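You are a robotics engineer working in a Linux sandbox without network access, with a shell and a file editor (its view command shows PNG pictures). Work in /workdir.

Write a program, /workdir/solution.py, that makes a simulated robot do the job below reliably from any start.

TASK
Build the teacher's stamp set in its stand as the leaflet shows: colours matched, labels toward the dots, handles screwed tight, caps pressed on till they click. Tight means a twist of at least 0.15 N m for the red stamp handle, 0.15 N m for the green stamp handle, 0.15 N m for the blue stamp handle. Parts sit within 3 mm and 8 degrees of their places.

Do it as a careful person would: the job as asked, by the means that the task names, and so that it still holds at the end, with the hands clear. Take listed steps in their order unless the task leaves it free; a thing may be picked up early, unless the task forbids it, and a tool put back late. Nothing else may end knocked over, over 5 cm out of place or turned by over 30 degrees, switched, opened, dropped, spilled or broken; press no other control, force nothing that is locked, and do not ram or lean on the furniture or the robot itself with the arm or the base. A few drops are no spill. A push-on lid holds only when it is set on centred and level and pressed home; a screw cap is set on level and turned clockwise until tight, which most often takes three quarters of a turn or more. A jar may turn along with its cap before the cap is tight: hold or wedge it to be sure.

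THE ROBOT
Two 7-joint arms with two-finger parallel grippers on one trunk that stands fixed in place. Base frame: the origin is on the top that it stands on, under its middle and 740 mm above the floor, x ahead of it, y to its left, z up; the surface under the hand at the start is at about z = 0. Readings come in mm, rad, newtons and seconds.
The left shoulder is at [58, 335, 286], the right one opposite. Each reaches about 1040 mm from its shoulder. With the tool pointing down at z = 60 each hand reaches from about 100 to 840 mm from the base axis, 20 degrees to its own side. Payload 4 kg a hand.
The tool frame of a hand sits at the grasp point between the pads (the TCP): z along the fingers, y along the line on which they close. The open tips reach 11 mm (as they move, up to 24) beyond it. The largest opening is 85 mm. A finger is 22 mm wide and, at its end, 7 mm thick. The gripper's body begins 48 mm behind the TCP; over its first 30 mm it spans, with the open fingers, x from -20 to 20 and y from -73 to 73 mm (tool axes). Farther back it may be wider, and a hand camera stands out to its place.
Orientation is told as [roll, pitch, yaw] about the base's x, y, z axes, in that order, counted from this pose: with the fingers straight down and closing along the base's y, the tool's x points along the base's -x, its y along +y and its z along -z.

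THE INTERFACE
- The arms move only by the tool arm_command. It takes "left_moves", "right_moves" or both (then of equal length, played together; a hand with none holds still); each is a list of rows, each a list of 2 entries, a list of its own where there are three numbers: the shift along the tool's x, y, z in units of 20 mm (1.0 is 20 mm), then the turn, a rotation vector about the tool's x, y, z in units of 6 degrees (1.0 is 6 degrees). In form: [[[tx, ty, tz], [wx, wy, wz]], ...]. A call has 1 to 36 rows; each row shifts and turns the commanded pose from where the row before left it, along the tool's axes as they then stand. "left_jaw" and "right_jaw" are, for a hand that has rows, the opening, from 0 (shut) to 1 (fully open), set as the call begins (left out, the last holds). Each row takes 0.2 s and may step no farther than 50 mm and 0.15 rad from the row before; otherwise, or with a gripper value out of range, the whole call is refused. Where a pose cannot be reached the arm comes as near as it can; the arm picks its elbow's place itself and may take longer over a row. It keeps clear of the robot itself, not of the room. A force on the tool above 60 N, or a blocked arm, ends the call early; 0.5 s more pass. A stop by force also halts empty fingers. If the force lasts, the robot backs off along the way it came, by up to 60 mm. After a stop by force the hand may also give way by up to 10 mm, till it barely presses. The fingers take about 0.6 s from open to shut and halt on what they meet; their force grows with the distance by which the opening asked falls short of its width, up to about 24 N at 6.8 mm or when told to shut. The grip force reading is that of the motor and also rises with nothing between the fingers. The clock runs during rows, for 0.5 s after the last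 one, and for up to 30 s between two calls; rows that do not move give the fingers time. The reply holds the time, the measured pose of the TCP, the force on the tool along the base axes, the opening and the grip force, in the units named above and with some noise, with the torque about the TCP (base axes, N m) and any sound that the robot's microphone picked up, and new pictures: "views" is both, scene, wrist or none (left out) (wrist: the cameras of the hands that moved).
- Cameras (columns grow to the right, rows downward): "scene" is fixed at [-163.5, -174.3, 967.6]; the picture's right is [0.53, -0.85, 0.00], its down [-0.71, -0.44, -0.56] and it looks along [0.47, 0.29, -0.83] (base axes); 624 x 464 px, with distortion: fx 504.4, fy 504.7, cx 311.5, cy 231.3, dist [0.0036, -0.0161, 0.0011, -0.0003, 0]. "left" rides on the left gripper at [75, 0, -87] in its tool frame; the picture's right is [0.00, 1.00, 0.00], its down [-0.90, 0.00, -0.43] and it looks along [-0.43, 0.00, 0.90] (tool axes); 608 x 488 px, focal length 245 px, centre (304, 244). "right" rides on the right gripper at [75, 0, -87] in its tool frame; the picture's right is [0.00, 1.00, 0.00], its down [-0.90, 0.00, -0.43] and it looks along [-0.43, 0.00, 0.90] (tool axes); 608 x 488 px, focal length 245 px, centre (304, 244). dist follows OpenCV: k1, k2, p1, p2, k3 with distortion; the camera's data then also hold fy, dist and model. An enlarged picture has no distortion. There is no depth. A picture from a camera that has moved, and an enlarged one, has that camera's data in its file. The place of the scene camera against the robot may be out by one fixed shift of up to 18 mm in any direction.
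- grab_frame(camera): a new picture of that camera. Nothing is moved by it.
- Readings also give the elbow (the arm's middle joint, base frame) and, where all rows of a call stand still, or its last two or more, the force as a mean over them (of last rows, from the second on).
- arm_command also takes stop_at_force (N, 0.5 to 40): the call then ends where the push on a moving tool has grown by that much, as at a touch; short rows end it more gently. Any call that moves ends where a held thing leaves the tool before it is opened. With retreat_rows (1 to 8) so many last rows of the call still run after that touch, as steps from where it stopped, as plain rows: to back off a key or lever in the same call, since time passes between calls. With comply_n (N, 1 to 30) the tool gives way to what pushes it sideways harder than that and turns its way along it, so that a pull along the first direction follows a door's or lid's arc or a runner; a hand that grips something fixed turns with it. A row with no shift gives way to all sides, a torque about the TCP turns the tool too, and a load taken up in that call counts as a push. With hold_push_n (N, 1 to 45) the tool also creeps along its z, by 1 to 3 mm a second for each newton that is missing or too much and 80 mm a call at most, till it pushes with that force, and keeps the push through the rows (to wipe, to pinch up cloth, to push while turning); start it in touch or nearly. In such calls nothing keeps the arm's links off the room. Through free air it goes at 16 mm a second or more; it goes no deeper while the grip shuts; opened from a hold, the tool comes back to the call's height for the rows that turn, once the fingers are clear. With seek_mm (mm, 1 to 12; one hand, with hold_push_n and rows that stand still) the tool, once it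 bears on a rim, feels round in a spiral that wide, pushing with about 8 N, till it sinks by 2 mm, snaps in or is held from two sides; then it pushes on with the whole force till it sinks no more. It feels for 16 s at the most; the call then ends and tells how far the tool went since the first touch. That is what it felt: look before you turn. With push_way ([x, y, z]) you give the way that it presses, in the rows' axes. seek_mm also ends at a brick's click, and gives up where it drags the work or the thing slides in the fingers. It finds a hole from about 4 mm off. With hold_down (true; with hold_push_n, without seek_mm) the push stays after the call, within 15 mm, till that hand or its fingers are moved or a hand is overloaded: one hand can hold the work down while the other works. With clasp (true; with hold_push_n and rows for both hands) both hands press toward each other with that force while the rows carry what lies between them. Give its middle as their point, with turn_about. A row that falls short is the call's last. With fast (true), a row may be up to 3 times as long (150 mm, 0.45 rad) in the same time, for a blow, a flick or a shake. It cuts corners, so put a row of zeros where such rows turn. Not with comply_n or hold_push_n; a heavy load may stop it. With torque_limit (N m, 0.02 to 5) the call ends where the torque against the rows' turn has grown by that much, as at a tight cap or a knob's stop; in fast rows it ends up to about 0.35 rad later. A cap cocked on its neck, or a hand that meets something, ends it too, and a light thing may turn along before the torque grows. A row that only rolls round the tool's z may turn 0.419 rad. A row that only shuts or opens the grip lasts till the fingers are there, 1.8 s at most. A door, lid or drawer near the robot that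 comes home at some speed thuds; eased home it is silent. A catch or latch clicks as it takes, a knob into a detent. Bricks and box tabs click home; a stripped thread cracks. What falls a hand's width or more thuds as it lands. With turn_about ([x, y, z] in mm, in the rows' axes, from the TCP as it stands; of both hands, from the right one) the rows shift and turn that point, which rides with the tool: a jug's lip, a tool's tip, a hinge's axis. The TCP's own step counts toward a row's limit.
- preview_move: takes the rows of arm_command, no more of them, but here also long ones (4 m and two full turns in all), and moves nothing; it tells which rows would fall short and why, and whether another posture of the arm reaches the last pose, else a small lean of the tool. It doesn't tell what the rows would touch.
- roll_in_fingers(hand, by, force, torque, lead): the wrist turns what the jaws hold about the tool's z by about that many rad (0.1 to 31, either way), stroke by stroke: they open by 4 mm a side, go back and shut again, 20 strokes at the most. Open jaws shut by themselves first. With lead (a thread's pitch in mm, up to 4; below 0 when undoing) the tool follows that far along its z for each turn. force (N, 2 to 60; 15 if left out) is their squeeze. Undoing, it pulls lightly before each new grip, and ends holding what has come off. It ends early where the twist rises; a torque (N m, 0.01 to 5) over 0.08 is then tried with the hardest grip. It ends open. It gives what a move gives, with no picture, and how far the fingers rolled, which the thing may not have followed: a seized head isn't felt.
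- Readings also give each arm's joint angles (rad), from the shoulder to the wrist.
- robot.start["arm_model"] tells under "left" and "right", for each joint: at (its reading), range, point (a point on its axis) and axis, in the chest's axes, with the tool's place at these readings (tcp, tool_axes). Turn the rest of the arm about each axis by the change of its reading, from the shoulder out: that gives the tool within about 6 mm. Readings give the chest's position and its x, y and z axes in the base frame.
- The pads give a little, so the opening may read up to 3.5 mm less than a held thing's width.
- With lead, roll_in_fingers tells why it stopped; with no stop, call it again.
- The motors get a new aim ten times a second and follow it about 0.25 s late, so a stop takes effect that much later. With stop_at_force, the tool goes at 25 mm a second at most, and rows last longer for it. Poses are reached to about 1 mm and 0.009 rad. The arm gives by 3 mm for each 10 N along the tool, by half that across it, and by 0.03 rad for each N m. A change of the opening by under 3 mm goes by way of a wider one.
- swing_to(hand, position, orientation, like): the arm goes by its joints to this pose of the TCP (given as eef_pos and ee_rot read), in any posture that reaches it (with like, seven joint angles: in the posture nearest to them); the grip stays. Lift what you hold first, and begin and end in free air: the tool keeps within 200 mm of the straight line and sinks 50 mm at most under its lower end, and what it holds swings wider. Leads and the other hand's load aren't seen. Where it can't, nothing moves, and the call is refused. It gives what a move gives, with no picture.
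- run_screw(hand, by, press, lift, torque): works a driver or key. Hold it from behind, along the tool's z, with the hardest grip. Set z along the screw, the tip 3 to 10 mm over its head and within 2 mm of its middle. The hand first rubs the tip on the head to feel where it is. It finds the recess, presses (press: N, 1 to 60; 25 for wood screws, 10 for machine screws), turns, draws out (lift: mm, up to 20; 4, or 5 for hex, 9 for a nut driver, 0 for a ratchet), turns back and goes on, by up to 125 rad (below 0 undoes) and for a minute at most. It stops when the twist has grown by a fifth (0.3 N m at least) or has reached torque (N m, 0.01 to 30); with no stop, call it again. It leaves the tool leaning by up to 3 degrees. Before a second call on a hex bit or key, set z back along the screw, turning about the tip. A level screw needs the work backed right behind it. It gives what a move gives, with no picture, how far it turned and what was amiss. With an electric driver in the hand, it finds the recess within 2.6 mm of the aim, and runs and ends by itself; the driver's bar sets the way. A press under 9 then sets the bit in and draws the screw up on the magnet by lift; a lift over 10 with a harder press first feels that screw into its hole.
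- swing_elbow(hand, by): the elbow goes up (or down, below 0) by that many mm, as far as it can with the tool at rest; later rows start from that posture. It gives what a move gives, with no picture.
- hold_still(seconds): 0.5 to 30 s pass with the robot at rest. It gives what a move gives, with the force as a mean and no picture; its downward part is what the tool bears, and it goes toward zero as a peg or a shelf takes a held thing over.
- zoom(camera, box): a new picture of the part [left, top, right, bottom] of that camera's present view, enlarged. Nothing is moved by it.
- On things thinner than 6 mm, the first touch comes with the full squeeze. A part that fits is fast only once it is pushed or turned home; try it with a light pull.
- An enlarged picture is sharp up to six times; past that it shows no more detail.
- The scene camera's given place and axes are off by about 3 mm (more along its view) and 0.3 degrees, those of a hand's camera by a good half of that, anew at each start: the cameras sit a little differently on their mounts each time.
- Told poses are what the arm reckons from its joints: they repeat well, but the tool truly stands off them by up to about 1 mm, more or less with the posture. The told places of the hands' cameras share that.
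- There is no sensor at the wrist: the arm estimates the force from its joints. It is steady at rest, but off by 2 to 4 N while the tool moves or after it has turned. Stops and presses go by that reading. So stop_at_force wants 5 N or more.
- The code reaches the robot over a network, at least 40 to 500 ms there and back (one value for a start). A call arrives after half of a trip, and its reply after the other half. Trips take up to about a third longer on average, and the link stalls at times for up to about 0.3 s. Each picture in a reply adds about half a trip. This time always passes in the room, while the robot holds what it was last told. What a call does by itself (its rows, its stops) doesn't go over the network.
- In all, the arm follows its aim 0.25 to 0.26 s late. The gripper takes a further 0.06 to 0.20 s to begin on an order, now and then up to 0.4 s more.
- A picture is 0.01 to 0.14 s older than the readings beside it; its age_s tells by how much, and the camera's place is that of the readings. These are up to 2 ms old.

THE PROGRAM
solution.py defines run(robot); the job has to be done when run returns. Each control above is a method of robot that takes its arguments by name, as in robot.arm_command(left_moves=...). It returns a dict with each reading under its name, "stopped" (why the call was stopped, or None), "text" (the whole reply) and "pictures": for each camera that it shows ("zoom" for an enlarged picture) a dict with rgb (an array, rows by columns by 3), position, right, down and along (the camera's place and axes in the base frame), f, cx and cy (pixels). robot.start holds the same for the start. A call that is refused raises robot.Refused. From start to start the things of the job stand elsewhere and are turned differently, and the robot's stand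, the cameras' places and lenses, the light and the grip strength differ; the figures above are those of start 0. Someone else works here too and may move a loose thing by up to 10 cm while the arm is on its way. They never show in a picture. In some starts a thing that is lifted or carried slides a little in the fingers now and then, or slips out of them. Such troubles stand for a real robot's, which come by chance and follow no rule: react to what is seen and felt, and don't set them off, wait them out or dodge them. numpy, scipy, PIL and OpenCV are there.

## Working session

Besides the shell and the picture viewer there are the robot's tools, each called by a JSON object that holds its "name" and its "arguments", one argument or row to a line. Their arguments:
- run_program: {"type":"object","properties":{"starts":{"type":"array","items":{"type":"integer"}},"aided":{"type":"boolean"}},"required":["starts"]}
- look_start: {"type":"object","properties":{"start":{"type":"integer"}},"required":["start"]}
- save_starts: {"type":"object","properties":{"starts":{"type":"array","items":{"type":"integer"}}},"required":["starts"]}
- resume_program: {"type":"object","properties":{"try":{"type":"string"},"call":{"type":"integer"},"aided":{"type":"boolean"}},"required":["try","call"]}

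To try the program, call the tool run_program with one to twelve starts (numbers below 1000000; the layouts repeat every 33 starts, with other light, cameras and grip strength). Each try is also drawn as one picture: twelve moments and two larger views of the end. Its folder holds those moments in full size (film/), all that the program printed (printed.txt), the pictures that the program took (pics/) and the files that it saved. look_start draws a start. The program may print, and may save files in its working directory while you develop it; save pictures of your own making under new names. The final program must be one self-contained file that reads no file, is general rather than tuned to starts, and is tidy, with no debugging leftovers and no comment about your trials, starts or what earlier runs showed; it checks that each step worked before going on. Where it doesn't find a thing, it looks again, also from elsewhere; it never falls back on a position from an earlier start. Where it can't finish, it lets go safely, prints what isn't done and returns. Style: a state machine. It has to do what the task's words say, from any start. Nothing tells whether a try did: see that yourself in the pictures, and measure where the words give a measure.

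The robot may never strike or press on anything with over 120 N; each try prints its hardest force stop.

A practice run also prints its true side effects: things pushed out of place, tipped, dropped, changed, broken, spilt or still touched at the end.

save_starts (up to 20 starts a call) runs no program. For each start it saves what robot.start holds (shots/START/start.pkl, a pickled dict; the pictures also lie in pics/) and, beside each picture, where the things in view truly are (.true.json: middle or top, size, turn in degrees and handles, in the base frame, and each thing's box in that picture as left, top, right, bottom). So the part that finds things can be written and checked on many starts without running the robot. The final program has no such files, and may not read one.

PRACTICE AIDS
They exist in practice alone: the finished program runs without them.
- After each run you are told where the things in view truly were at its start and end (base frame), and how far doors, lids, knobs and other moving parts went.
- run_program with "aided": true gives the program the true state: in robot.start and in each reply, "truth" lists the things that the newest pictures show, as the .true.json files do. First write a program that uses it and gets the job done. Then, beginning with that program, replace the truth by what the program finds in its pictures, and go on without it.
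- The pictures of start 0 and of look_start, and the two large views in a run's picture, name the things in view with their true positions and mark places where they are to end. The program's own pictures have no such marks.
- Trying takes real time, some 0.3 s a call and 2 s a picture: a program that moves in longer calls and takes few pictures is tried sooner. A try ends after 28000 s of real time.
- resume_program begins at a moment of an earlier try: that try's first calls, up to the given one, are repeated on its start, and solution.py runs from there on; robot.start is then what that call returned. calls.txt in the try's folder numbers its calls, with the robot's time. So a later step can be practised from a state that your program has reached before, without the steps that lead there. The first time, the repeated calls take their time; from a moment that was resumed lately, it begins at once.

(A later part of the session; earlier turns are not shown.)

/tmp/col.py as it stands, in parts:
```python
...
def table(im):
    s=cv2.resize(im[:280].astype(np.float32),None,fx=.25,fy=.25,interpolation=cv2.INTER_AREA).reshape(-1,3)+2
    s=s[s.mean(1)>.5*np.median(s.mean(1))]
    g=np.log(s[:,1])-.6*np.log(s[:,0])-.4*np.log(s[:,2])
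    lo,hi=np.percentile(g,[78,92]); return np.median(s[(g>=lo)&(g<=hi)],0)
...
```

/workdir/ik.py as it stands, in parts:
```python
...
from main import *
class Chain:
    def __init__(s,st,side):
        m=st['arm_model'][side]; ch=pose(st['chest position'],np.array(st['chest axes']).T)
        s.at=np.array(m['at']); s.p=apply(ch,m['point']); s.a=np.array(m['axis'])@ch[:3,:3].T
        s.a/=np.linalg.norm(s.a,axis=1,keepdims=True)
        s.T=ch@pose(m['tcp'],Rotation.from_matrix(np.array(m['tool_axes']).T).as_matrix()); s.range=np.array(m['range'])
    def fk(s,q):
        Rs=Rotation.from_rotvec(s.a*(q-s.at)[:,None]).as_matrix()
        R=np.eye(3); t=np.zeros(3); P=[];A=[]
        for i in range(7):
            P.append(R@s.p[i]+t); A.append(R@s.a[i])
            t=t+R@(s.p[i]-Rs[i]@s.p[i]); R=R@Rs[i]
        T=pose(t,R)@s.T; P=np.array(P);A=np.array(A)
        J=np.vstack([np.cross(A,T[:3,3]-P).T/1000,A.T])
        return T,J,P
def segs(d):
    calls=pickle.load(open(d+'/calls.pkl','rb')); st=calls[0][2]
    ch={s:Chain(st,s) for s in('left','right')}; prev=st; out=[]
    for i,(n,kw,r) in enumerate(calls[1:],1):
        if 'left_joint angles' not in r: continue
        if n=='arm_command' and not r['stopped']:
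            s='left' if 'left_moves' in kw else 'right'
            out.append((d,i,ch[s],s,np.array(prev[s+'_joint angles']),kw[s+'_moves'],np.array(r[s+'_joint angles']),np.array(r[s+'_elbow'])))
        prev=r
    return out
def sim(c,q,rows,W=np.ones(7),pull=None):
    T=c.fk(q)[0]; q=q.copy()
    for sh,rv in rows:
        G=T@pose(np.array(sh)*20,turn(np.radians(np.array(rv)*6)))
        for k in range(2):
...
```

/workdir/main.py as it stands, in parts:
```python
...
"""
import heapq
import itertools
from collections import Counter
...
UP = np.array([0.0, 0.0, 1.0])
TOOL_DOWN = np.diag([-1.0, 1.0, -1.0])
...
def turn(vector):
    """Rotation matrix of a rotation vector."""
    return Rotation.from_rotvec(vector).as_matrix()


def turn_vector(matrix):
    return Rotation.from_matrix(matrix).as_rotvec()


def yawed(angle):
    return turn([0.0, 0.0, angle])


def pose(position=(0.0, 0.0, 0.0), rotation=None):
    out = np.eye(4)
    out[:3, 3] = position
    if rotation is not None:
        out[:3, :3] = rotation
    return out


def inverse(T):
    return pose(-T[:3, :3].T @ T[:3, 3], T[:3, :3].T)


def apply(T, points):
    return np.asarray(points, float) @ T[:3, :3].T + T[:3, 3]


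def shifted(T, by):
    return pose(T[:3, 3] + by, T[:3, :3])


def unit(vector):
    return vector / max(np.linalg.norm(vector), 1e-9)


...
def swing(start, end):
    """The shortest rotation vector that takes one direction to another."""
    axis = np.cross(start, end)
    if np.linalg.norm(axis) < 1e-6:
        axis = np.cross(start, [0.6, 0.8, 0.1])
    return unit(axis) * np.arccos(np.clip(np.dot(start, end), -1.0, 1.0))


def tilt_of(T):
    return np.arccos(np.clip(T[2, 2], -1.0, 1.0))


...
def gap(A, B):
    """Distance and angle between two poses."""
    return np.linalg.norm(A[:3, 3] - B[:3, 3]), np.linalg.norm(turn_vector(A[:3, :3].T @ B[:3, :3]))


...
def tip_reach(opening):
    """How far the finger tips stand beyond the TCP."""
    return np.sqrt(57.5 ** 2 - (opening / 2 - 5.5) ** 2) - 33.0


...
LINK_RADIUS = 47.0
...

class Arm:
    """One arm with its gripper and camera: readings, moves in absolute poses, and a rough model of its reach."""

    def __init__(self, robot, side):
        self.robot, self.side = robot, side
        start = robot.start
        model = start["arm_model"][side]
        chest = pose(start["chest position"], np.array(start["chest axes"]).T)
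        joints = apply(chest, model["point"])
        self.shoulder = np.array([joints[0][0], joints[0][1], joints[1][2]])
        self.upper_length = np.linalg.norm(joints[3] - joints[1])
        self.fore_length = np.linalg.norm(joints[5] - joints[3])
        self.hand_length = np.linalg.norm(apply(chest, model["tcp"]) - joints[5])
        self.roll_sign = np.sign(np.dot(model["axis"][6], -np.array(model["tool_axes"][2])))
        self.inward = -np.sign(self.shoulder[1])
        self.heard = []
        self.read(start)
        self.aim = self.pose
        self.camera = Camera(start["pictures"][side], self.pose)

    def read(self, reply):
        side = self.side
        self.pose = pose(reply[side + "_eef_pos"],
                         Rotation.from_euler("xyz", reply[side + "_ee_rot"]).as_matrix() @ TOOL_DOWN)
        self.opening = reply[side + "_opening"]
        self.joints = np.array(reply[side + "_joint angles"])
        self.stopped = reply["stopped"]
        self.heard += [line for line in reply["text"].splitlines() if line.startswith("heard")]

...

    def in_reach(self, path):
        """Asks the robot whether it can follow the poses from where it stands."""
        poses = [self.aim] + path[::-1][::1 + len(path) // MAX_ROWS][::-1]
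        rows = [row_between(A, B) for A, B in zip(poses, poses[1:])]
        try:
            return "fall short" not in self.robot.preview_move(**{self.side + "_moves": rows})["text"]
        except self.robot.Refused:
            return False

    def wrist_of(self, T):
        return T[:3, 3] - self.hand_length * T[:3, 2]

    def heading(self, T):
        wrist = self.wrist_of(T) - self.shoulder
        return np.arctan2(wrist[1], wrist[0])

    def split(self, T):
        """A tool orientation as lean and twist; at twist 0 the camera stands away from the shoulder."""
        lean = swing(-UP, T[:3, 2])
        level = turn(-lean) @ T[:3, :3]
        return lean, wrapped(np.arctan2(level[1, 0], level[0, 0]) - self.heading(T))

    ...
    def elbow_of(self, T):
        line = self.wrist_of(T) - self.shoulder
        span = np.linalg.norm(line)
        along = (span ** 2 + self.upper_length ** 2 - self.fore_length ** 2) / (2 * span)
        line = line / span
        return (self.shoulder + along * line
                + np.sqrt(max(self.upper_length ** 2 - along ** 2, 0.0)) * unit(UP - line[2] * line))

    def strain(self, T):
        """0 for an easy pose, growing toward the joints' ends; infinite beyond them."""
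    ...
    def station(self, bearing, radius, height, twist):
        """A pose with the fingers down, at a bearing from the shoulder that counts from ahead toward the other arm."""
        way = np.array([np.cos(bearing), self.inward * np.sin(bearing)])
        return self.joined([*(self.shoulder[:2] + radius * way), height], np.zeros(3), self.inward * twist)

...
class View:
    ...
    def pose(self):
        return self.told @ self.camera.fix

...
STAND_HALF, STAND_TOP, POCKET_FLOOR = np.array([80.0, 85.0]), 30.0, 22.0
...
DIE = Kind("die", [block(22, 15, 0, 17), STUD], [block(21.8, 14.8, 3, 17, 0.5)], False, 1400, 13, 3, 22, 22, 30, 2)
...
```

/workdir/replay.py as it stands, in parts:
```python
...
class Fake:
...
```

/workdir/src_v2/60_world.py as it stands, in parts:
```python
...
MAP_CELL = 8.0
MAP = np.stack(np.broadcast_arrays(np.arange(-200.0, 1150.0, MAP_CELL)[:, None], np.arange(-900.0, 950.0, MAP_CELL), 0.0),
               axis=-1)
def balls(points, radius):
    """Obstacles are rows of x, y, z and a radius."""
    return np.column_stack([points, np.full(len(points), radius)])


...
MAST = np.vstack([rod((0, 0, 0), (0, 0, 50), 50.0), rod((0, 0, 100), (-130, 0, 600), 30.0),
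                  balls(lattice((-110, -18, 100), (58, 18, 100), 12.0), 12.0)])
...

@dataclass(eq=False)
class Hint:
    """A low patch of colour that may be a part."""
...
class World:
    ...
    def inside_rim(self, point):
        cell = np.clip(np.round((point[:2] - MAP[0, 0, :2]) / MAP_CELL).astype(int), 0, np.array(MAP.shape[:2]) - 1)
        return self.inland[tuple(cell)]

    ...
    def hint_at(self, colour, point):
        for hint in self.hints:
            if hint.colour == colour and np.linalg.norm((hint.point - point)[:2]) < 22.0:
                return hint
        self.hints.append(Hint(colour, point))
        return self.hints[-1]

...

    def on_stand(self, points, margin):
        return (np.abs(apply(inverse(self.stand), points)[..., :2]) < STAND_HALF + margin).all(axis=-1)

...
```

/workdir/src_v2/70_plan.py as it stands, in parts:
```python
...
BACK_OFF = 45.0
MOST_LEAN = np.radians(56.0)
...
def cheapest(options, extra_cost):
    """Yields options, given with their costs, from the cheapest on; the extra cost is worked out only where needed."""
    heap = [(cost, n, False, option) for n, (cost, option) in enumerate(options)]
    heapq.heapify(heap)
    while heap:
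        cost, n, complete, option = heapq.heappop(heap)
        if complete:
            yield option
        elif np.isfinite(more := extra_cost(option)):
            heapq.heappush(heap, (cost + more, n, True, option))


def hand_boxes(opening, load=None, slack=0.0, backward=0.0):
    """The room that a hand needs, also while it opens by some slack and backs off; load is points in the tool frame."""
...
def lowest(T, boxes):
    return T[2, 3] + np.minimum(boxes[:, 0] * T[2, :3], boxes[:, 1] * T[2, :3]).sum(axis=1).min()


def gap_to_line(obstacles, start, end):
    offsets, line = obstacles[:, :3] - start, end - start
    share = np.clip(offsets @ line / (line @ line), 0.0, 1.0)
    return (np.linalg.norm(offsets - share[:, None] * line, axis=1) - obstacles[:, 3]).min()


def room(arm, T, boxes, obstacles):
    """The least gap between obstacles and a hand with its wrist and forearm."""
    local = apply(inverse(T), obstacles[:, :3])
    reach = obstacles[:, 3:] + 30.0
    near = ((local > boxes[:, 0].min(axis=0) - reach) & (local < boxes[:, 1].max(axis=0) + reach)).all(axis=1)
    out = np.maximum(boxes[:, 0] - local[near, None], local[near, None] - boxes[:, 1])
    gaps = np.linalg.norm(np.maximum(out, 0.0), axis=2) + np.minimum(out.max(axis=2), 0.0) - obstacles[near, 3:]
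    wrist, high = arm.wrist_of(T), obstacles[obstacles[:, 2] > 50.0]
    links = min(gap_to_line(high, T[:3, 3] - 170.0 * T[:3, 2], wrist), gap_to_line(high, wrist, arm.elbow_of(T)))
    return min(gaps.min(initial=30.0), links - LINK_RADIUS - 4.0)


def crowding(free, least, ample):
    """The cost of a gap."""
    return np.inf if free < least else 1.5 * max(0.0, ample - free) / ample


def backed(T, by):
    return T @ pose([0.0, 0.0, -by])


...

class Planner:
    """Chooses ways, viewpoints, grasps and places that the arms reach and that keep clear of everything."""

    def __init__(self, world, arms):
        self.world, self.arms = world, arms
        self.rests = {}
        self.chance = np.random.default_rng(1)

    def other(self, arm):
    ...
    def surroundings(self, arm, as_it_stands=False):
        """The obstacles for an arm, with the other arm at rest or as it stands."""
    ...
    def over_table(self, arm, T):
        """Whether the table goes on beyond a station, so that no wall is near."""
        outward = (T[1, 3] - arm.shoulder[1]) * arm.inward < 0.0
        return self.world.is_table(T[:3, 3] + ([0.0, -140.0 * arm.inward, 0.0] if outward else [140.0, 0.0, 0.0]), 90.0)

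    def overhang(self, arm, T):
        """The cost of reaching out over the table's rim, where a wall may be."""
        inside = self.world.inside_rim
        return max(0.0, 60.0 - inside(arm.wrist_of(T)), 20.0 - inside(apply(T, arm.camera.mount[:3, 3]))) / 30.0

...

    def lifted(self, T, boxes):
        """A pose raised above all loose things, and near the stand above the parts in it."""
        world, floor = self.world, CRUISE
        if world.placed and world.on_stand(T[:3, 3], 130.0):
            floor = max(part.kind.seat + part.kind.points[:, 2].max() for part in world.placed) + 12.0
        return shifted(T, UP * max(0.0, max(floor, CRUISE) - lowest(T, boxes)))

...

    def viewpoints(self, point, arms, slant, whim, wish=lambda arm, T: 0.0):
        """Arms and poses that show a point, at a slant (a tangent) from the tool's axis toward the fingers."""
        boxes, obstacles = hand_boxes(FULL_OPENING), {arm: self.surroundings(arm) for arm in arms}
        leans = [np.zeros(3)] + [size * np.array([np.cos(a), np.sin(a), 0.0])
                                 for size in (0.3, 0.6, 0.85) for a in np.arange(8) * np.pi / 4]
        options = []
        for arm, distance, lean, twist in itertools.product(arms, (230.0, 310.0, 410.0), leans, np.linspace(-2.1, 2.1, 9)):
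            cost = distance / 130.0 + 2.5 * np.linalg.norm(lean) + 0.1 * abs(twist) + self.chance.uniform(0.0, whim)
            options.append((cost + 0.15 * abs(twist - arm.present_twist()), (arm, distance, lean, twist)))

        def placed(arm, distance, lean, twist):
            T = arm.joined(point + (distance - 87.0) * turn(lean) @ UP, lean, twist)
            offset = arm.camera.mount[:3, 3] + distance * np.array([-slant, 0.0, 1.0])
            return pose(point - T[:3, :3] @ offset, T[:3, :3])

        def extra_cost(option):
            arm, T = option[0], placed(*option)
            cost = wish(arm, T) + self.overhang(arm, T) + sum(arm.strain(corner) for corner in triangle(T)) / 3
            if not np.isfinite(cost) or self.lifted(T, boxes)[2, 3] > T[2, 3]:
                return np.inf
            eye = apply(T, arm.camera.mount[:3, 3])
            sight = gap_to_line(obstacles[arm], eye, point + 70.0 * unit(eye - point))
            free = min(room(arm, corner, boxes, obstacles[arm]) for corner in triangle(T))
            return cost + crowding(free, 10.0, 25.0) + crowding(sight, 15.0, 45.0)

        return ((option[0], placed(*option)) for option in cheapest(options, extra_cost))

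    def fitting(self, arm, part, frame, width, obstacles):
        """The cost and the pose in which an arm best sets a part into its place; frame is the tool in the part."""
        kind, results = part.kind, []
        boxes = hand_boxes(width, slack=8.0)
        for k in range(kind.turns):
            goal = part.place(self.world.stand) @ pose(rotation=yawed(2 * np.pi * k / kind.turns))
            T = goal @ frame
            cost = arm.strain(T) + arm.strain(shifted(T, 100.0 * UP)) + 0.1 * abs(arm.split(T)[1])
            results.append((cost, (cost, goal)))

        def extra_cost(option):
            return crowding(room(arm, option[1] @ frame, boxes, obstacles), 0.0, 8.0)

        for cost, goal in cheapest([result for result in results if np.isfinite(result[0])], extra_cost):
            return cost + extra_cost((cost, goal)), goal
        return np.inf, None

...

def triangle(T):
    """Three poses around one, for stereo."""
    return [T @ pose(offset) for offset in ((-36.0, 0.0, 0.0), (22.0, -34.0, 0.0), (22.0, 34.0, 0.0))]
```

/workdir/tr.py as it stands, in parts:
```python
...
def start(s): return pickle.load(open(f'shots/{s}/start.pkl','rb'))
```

View /workdir/v/a.png

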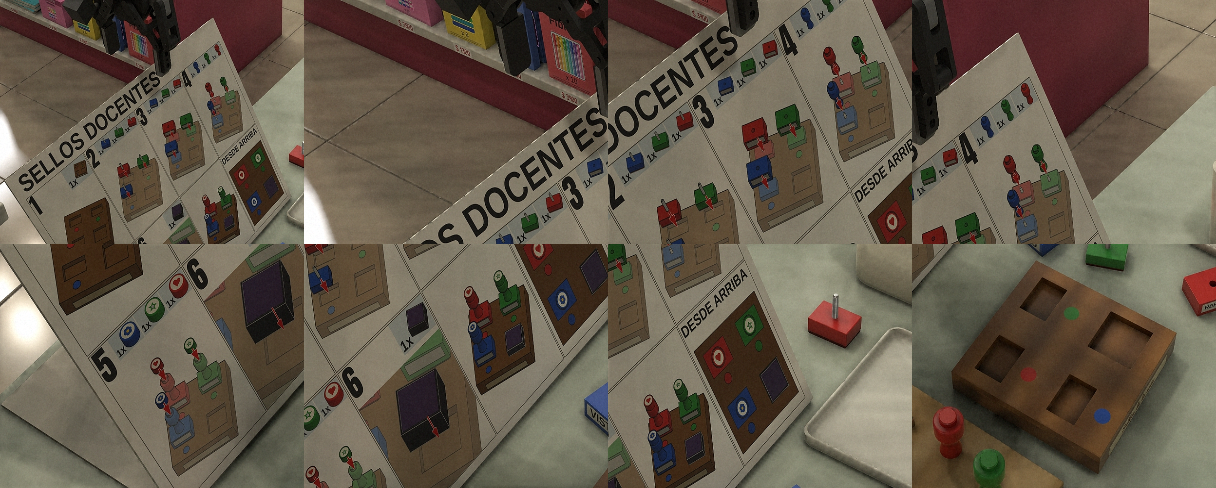

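```bash
cd /workdir
python3 - <<'E'
p='/workdir/src/20_arm.py'; s=open(p).read()
s=s.replace('''class Arm:
''','''class Chain:
    """The joints of an arm. The robot turns them as little as it can, so the elbow's way can be foreseen."""

    def __init__(self, model, chest):
        self.readings = np.array(model["at"])
        self.points, self.axes = apply(chest, model["point"]), model["axis"] @ chest[:3, :3].T
        self.tool = chest @ pose(model["tcp"], np.array(model["tool_axes"]).T)

    def at(self, joints):
        """The tool's pose, and a point and the axis of each joint."""
        T, points, axes = np.eye(4), [], []
        for point, axis, rotation in zip(self.points, self.axes, turn(self.axes * (joints - self.readings)[:, None])):
            points.append(apply(T, point))
            axes.append(T[:3, :3] @ axis)
            T = T @ pose(point - rotation @ point, rotation)
        return T @ self.tool, np.array(points), np.array(axes)

    def elbows(self, joints, path):
        for goal in path:
            for _ in range(3):
                T, points, axes = self.at(joints)
                slopes = np.vstack([np.cross(axes, T[:3, 3] - points).T / 1000.0, axes.T])
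                miss = np.append((goal[:3, 3] - T[:3, 3]) / 1000.0, turn_vector(goal[:3, :3] @ T[:3, :3].T))
                joints = joints + np.linalg.lstsq(slopes, miss, rcond=0.01)[0]
            yield points[3]


class Arm:
''')
old=s[s.index('        model = start["arm_model"][side]'):s.index('        self.inward =')]
new='''        self.chain = Chain(start["arm_model"][side], pose(start["chest position"], np.array(start["chest axes"]).T))
        points, axes, tool = self.chain.points, self.chain.axes, self.chain.tool
        self.shoulder = np.array([points[0][0], points[0][1], points[1][2]])
        self.upper_length = np.linalg.norm(points[3] - points[1])
        self.fore_length = np.linalg.norm(points[5] - points[3])
        self.hand_length = np.linalg.norm(tool[:3, 3] - points[5])
        self.turn_sign, self.roll_sign = np.sign(axes[0, 2]), -np.sign(axes[6] @ tool[:3, 2])
'''
s=s.replace(old,new)
s=s.replace('''        self.joints = np.array(reply[side + "_joint angles"])
        self.stopped = reply["stopped"]
''','''        self.joints, self.elbow = np.array(reply[side + "_joint angles"]), np.array(reply[side + "_elbow"])
        self.stopped = reply["stopped"] or ""
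''')
s=s.replace('''    def in_reach(self, path):''','''    def raise_elbow(self):
        rise = self.elbow_of(self.pose)[2] - self.elbow[2]
        if rise > 3.0:
            self.read(self.robot.swing_elbow(hand=self.side, by=float(rise + 5.0)))
            self.aim = self.pose

    def unwind(self):
        """Swings the joints back to their usual posture; the tool ends where it was."""
        like = [self.turn_sign * self.heading(self.pose), 0.3, 0.0, 1.5, 0.0, 1.4, self.roll_sign * self.split(self.pose)[1]]
        angles = Rotation.from_matrix(self.pose[:3, :3] @ TOOL_DOWN).as_euler("xyz")
        with contextlib.suppress(self.robot.Refused):
            self.read(self.robot.swing_to(hand=self.side, position=self.pose[:3, 3].tolist(), orientation=angles.tolist(),
                                          like=[float(angle) for angle in like]))
        self.aim = self.pose

    def in_reach(self, path):''')
open(p,'w').write(s)
p='/workdir/src/10_base.py'; s=open(p).read()
s=s.replace("import heapq\n","import contextlib\nimport heapq\n"); open(p,'w').write(s)
E
./build.sh; python3 - <<'E'
import sys; sys.path.insert(0,'/workdir')
from replay import *
import main as M
f=Fake('/workdir/runs/011_start5',1)
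for s in ('left','right'):
    a=M.Arm(f,s); out=[]
    for n,kw,r in f.calls[1:400:7]:
        if s+'_opening' in r:
            a.read(r)
            if abs(a.joints[2])<.4: out.append((a.joints[0]+a.joints[2]*0-a.turn_sign*a.heading(a.pose), a.joints[6]-a.roll_sign*a.split(a.pose)[1], np.linalg.norm(a.chain.at(a.joints)[1][3]-a.elbow)))
    print(s,a.turn_sign,a.roll_sign,np.round(np.array(out)[::4].T,2))
E
```

```text
left -1.0 -1.0 [[ 0.09 -0.25 -0.13 -0.17 -0.02]
 [ 0.02 -0.33 -0.21 -0.15  0.  ]
 [ 0.33  0.05  0.18  0.3   0.61]]
right 1.0 1.0 [[ 0.06  0.08  0.08  0.08  0.08 -0.14]
 [ 0.02  0.01  0.01  0.01  0.01 -0.17]
 [ 0.56  0.18  0.19  0.19  0.19  0.58]]
```

```bash
cd /workdir && python3 - <<'E'
p='/workdir/src/70_plan.py'; s=open(p).read()
old=s[s.index('def room(arm'):s.index('def crowding')]
new='''def forearm_room(wrist, elbow, obstacles):
    return gap_to_line(obstacles[obstacles[:, 2] > 50.0], wrist, elbow) - LINK_RADIUS - 4.0


def room(arm, T, boxes, obstacles):
    """The least gap between obstacles and a hand with its wrist and forearm, the elbow being raised."""
    local = apply(inverse(T), obstacles[:, :3])
    reach = obstacles[:, 3:] + 30.0
    near = ((local > boxes[:, 0].min(axis=0) - reach) & (local < boxes[:, 1].max(axis=0) + reach)).all(axis=1)
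    out = np.maximum(boxes[:, 0] - local[near, None], local[near, None] - boxes[:, 1])
    gaps = np.linalg.norm(np.maximum(out, 0.0), axis=2) + np.minimum(out.max(axis=2), 0.0) - obstacles[near, 3:]
    wrist = arm.wrist_of(T)
    return min([gaps.min(initial=30.0)] + [forearm_room(wrist, end, obstacles)
                                           for end in (T[:3, 3] - 170.0 * T[:3, 2], arm.elbow_of(T))])


'''
s=s.replace(old,new)
old=s[s.index('@dataclass(eq=False)\nclass Grasp:'):s.index('class Planner')]
s=s.replace(old,'')
old=s[s.index('    def overhang'):s.index('    def lifted')]
new='''    def awkwardness(self, arm, T):
        """The cost of reaching out over the table's rim, where a wall may be, or close by the mast."""
        inside, wrist = self.world.inside_rim, arm.wrist_of(T)
        overhang = max(0.0, 60.0 - inside(wrist), 20.0 - inside(apply(T, arm.camera.mount[:3, 3])))
        return overhang / 30.0 + max(0.0, 70.0 - forearm_room(wrist, arm.elbow_of(T), MAST)) / 35.0

    def choose_rests(self):
        for arm in self.arms:
            stations = [arm.station(np.radians(bearing), 390.0, 380.0, -np.pi / 2) for bearing in (-45, -25, -5, 10)]
            self.rests[arm] = next((T for T in stations if self.over_table(arm, T)), stations[-1])

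'''
s=s.replace(old,new).replace('self.overhang(','self.awkwardness(')
s=s.replace('''    def viewpoints(self''','''    def steady_steps(self, arm, path):
        """For how many poses of a path the elbow stays high, clear of things, and off the walls beside the table."""
        obstacles = self.surroundings(arm, as_it_stands=True)
        for count, (T, elbow) in enumerate(zip(path, arm.chain.elbows(arm.joints, path))):
            walled = (arm.shoulder[1] - elbow[1]) * arm.inward > 20.0 and self.world.inside_rim(elbow) < 40.0
            risky = walled or forearm_room(arm.wrist_of(T), elbow, obstacles) < 40.0
            if np.linalg.norm(elbow - arm.elbow_of(T)) > (45.0 if risky else 150.0):
                return count
        return len(path)

    def viewpoints(self''')
old=s[s.index('    def fitting(self'):s.index('def triangle')]
new='''    def fitting(self, arm, part, frame, width):
        """The cost and the pose in which an arm best sets a part into its place; frame is the tool in the part."""
        boxes, obstacles = hand_boxes(width, slack=8.0), self.surroundings(arm)
        obstacles = obstacles[obstacles[:, 2] > STAND_TOP + 10.0]
        options = []
        for k in range(part.kind.turns):
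            goal = part.place(self.world.stand) @ pose(rotation=yawed(2 * np.pi * k / part.kind.turns))
            T = goal @ frame
            cost = arm.strain(T) + arm.strain(shifted(T, 100.0 * UP)) + 0.1 * abs(arm.split(T)[1])
            options.append((cost + self.awkwardness(arm, T), goal))
        return next(cheapest(options, lambda goal: crowding(room(arm, goal @ frame, boxes, obstacles), 0.0, 8.0)),
                    (np.inf, None))

    def spots(self, arm, part, grip):
        """Poses on the bare table for a held part, those first from which it is best taken again."""
        world, kind = self.world, part.kind
        free = world.table & ~world.on_stand(MAP, 10.0)
        for hint in world.hints:
            free &= np.linalg.norm(MAP[..., :2] - hint.point[:2], axis=-1) > 30.0
        radii = ndimage.distance_transform_edt(ndimage.binary_closing(free))[::3, ::3] * MAP_CELL
        place, tool_up = part.place(world.stand)[:3, 3], -grip[2, :3]
        side = unit(tool_up * [1, 1, 0]) if kind.round else np.sign(tool_up) * np.eye(3)[np.abs(tool_up[:2]).argmax()]
        ups = [UP] if tool_up[2] > np.cos(MOST_LEAN + 0.1) else [side]
        options = []
        for spot, radius in zip(MAP[::3, ::3][radii > 35.0], radii[radii > 35.0]):
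            cost = max(0.0, 70.0 - radius) / 30.0 + np.linalg.norm(spot - place) / 300.0 + max(0.0, 200.0 - spot[0]) / 80.0
            for up, yaw in itertools.product(ups, np.arange(12) * np.pi / 6):
                options.append((cost + self.chance.uniform(0.0, 2.0), (spot, yawed(yaw) @ turn(swing(up, UP)))))
        clutter = world.edges[world.edges[:, 2] > 6.0]
        grasping, boxes = Grasping(self, part, clutter, 2.0), hand_boxes(arm.opening, slack=12.0, backward=BACK_OFF)

        def placed(spot, rotation):
            return pose(spot - (rotation @ kind.middle) * [1, 1, 0] - UP * (kind.points @ rotation[2]).min(), rotation)

        def extra_cost(option):
            T = placed(*option) @ inverse(grip)
            cost = arm.strain(T) + arm.strain(shifted(T, 90.0 * UP)) + 0.2 * gap(T, arm.pose)[1]
            if np.isfinite(cost):
                cost += self.awkwardness(arm, T) + crowding(room(arm, T, boxes, grasping.obstacles[arm]), 3.0, 15.0)
            return cost

        rated = []
        for cost, option in itertools.islice(cheapest(options, extra_cost), 60):
            next_cost, _ = next(grasping.grasps(placed(*option), arm, 0.0, coarse=True), (20.0, None))
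            rated.append((0.5 * cost + next_cost, placed(*option)))
        return [P for _, P in sorted(rated, key=lambda result: result[0])]


@dataclass(eq=False)
class Grasp:
    arm: Arm
    azimuth: float
    pitch: float
    frame: np.ndarray  # the tool's pose in the part's frame
    width: float
    slack: float


class Grasping:
    """Rates the ways to take a part from among some clutter, with at least some gap to it."""

    def __init__(self, planner, part, clutter, least):
        self.planner, self.part, self.least = planner, part, least
        self.obstacles = {arm: np.vstack([planner.surroundings(arm), balls(clutter, 0.0)]) for arm in planner.arms}
        self.fittings = {}

    def options(self, P, active, whim, coarse):
        kind, planner = self.part.kind, self.planner
        azimuths = np.arange(4) * np.pi / 2
        if kind.round:
            azimuths = np.arctan2(P[2, 1], P[2, 0]) + (azimuths if coarse else np.arange(24) * np.pi / 12)
        manners = list(itertools.product((0.0, 2.0) if kind is DIE else (0.0, 2.0, 4.0), (14.0, 7.0)))[:1 if coarse else None]
        for azimuth, pitch in itertools.product(azimuths, np.radians(np.arange(-135, 136, 15))):
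            frame = pose(kind.waist * UP, yawed(azimuth) @ turn([0.0, pitch, 0.0]) @ TOOL_DOWN)
            rotation = (P @ frame)[:3, :3]
            lean = np.arccos(np.clip(-rotation[2, 2], -1.0, 1.0))
            if lean < MOST_LEAN and abs(rotation[2, 1]) < 0.6:
                width = np.ptp(kind.points @ frame[:3, 1])
                regrasps = np.ceil(abs(pitch) / (2 * MOST_LEAN) + 0.5) if abs(pitch) > 0.01 else 0.0
                cost = 1.5 * lean + 2.0 * abs(rotation[2, 1]) + 4.0 * regrasps + (abs(pitch) if regrasps == 1 else 0.0)
                for arm, (shy, slack) in itertools.product(planner.arms, manners):
                    extra = 0.25 * shy + 0.4 * (slack < 10.0) + 0.3 * (arm is not active) + planner.chance.uniform(0.0, whim)
                    yield cost + extra, Grasp(arm, azimuth, pitch, backed(frame, tip_reach(width) - kind.bite + shy), width, slack)

    def extra_cost(self, P, grasp):
        planner, kind, arm, T = self.planner, self.part.kind, grasp.arm, P @ grasp.frame
        ground = max(0.0, apply(P, kind.points)[:, 2].min()) if tilt_of(P) < 0.1 else 0.0
        boxes = hand_boxes(grasp.width, slack=grasp.slack)
        high = planner.lifted(backed(T, BACK_OFF), boxes)
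        cost = arm.strain(T) + arm.strain(high)
        if not np.isfinite(cost) or lowest(T, boxes) < ground + 1.5:
            return np.inf
        free = min(room(arm, T, hand_boxes(grasp.width, slack=grasp.slack, backward=BACK_OFF), self.obstacles[arm]),
                   room(arm, high, boxes, self.obstacles[arm]))
        cost += crowding(free, self.least, 9.0) + planner.awkwardness(arm, T)
        if np.isfinite(cost) and abs(grasp.pitch) < 0.01:
            key = arm, 0.0 if kind.round else grasp.azimuth
            if key not in self.fittings:
                self.fittings[key] = planner.fitting(arm, self.part, grasp.frame, grasp.width)[0]
            cost += min(self.fittings[key], 4.0)
        return cost

    def grasps(self, P, active, whim, coarse=False):
        """Costs and grasps of the part at a pose, the best first: those that set it in at once come before the others."""
        given = set()
        for cost, grasp in cheapest(self.options(P, active, whim, coarse), lambda grasp: self.extra_cost(P, grasp)):
            if (grasp.arm, grasp.azimuth, grasp.pitch) not in given:
                given.add((grasp.arm, grasp.azimuth, grasp.pitch))
                yield cost, grasp


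'''
s=s.replace(old,new)
s=s.replace('''    """Yields options, given with their costs, from the cheapest on; the extra cost is worked out only where needed."""
    heap = [(cost, n, False, option) for n, (cost, option) in enumerate(options)]''','''    """Yields costs and options from the cheapest on; the extra cost of an option is worked out only where needed."""
    heap = [(cost, n, False, option) for n, (cost, option) in enumerate(options) if np.isfinite(cost)]''')
s=s.replace("            yield option\n","            yield cost, option\n")
s=s.replace("for option in cheapest(options, extra_cost))\n\n    def fitting","for _, option in cheapest(options, extra_cost))\n\n    def fitting")
open(p,'w').write(s)

p='/workdir/src/60_world.py'; s=open(p).read()
s=s.replace('''    def on_stand(self''','''    def take(self, part, point):
        """Forgets a part that was lifted from a point."""
        self.hints.remove(self.hint_at(part.colour, point))
        self.edges = self.edges[np.linalg.norm(self.edges - point, axis=1) > np.linalg.norm(np.ptp(part.kind.points, axis=0)) / 2]

    def expect(self, part, point):
        self.hints.append(Hint(part.colour, point, kind=part.kind))

    def on_stand(self''')
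open(p,'w').write(s)
E
grep -n "regrasps" src/70_plan.py
```

```text
244:                regrasps = np.ceil(abs(pitch) / (2 * MOST_LEAN) + 0.5) if abs(pitch) > 0.01 else 0.0
245:                cost = 1.5 * lean + 2.0 * abs(rotation[2, 1]) + 4.0 * regrasps + (abs(pitch) if regrasps == 1 else 0.0)
```

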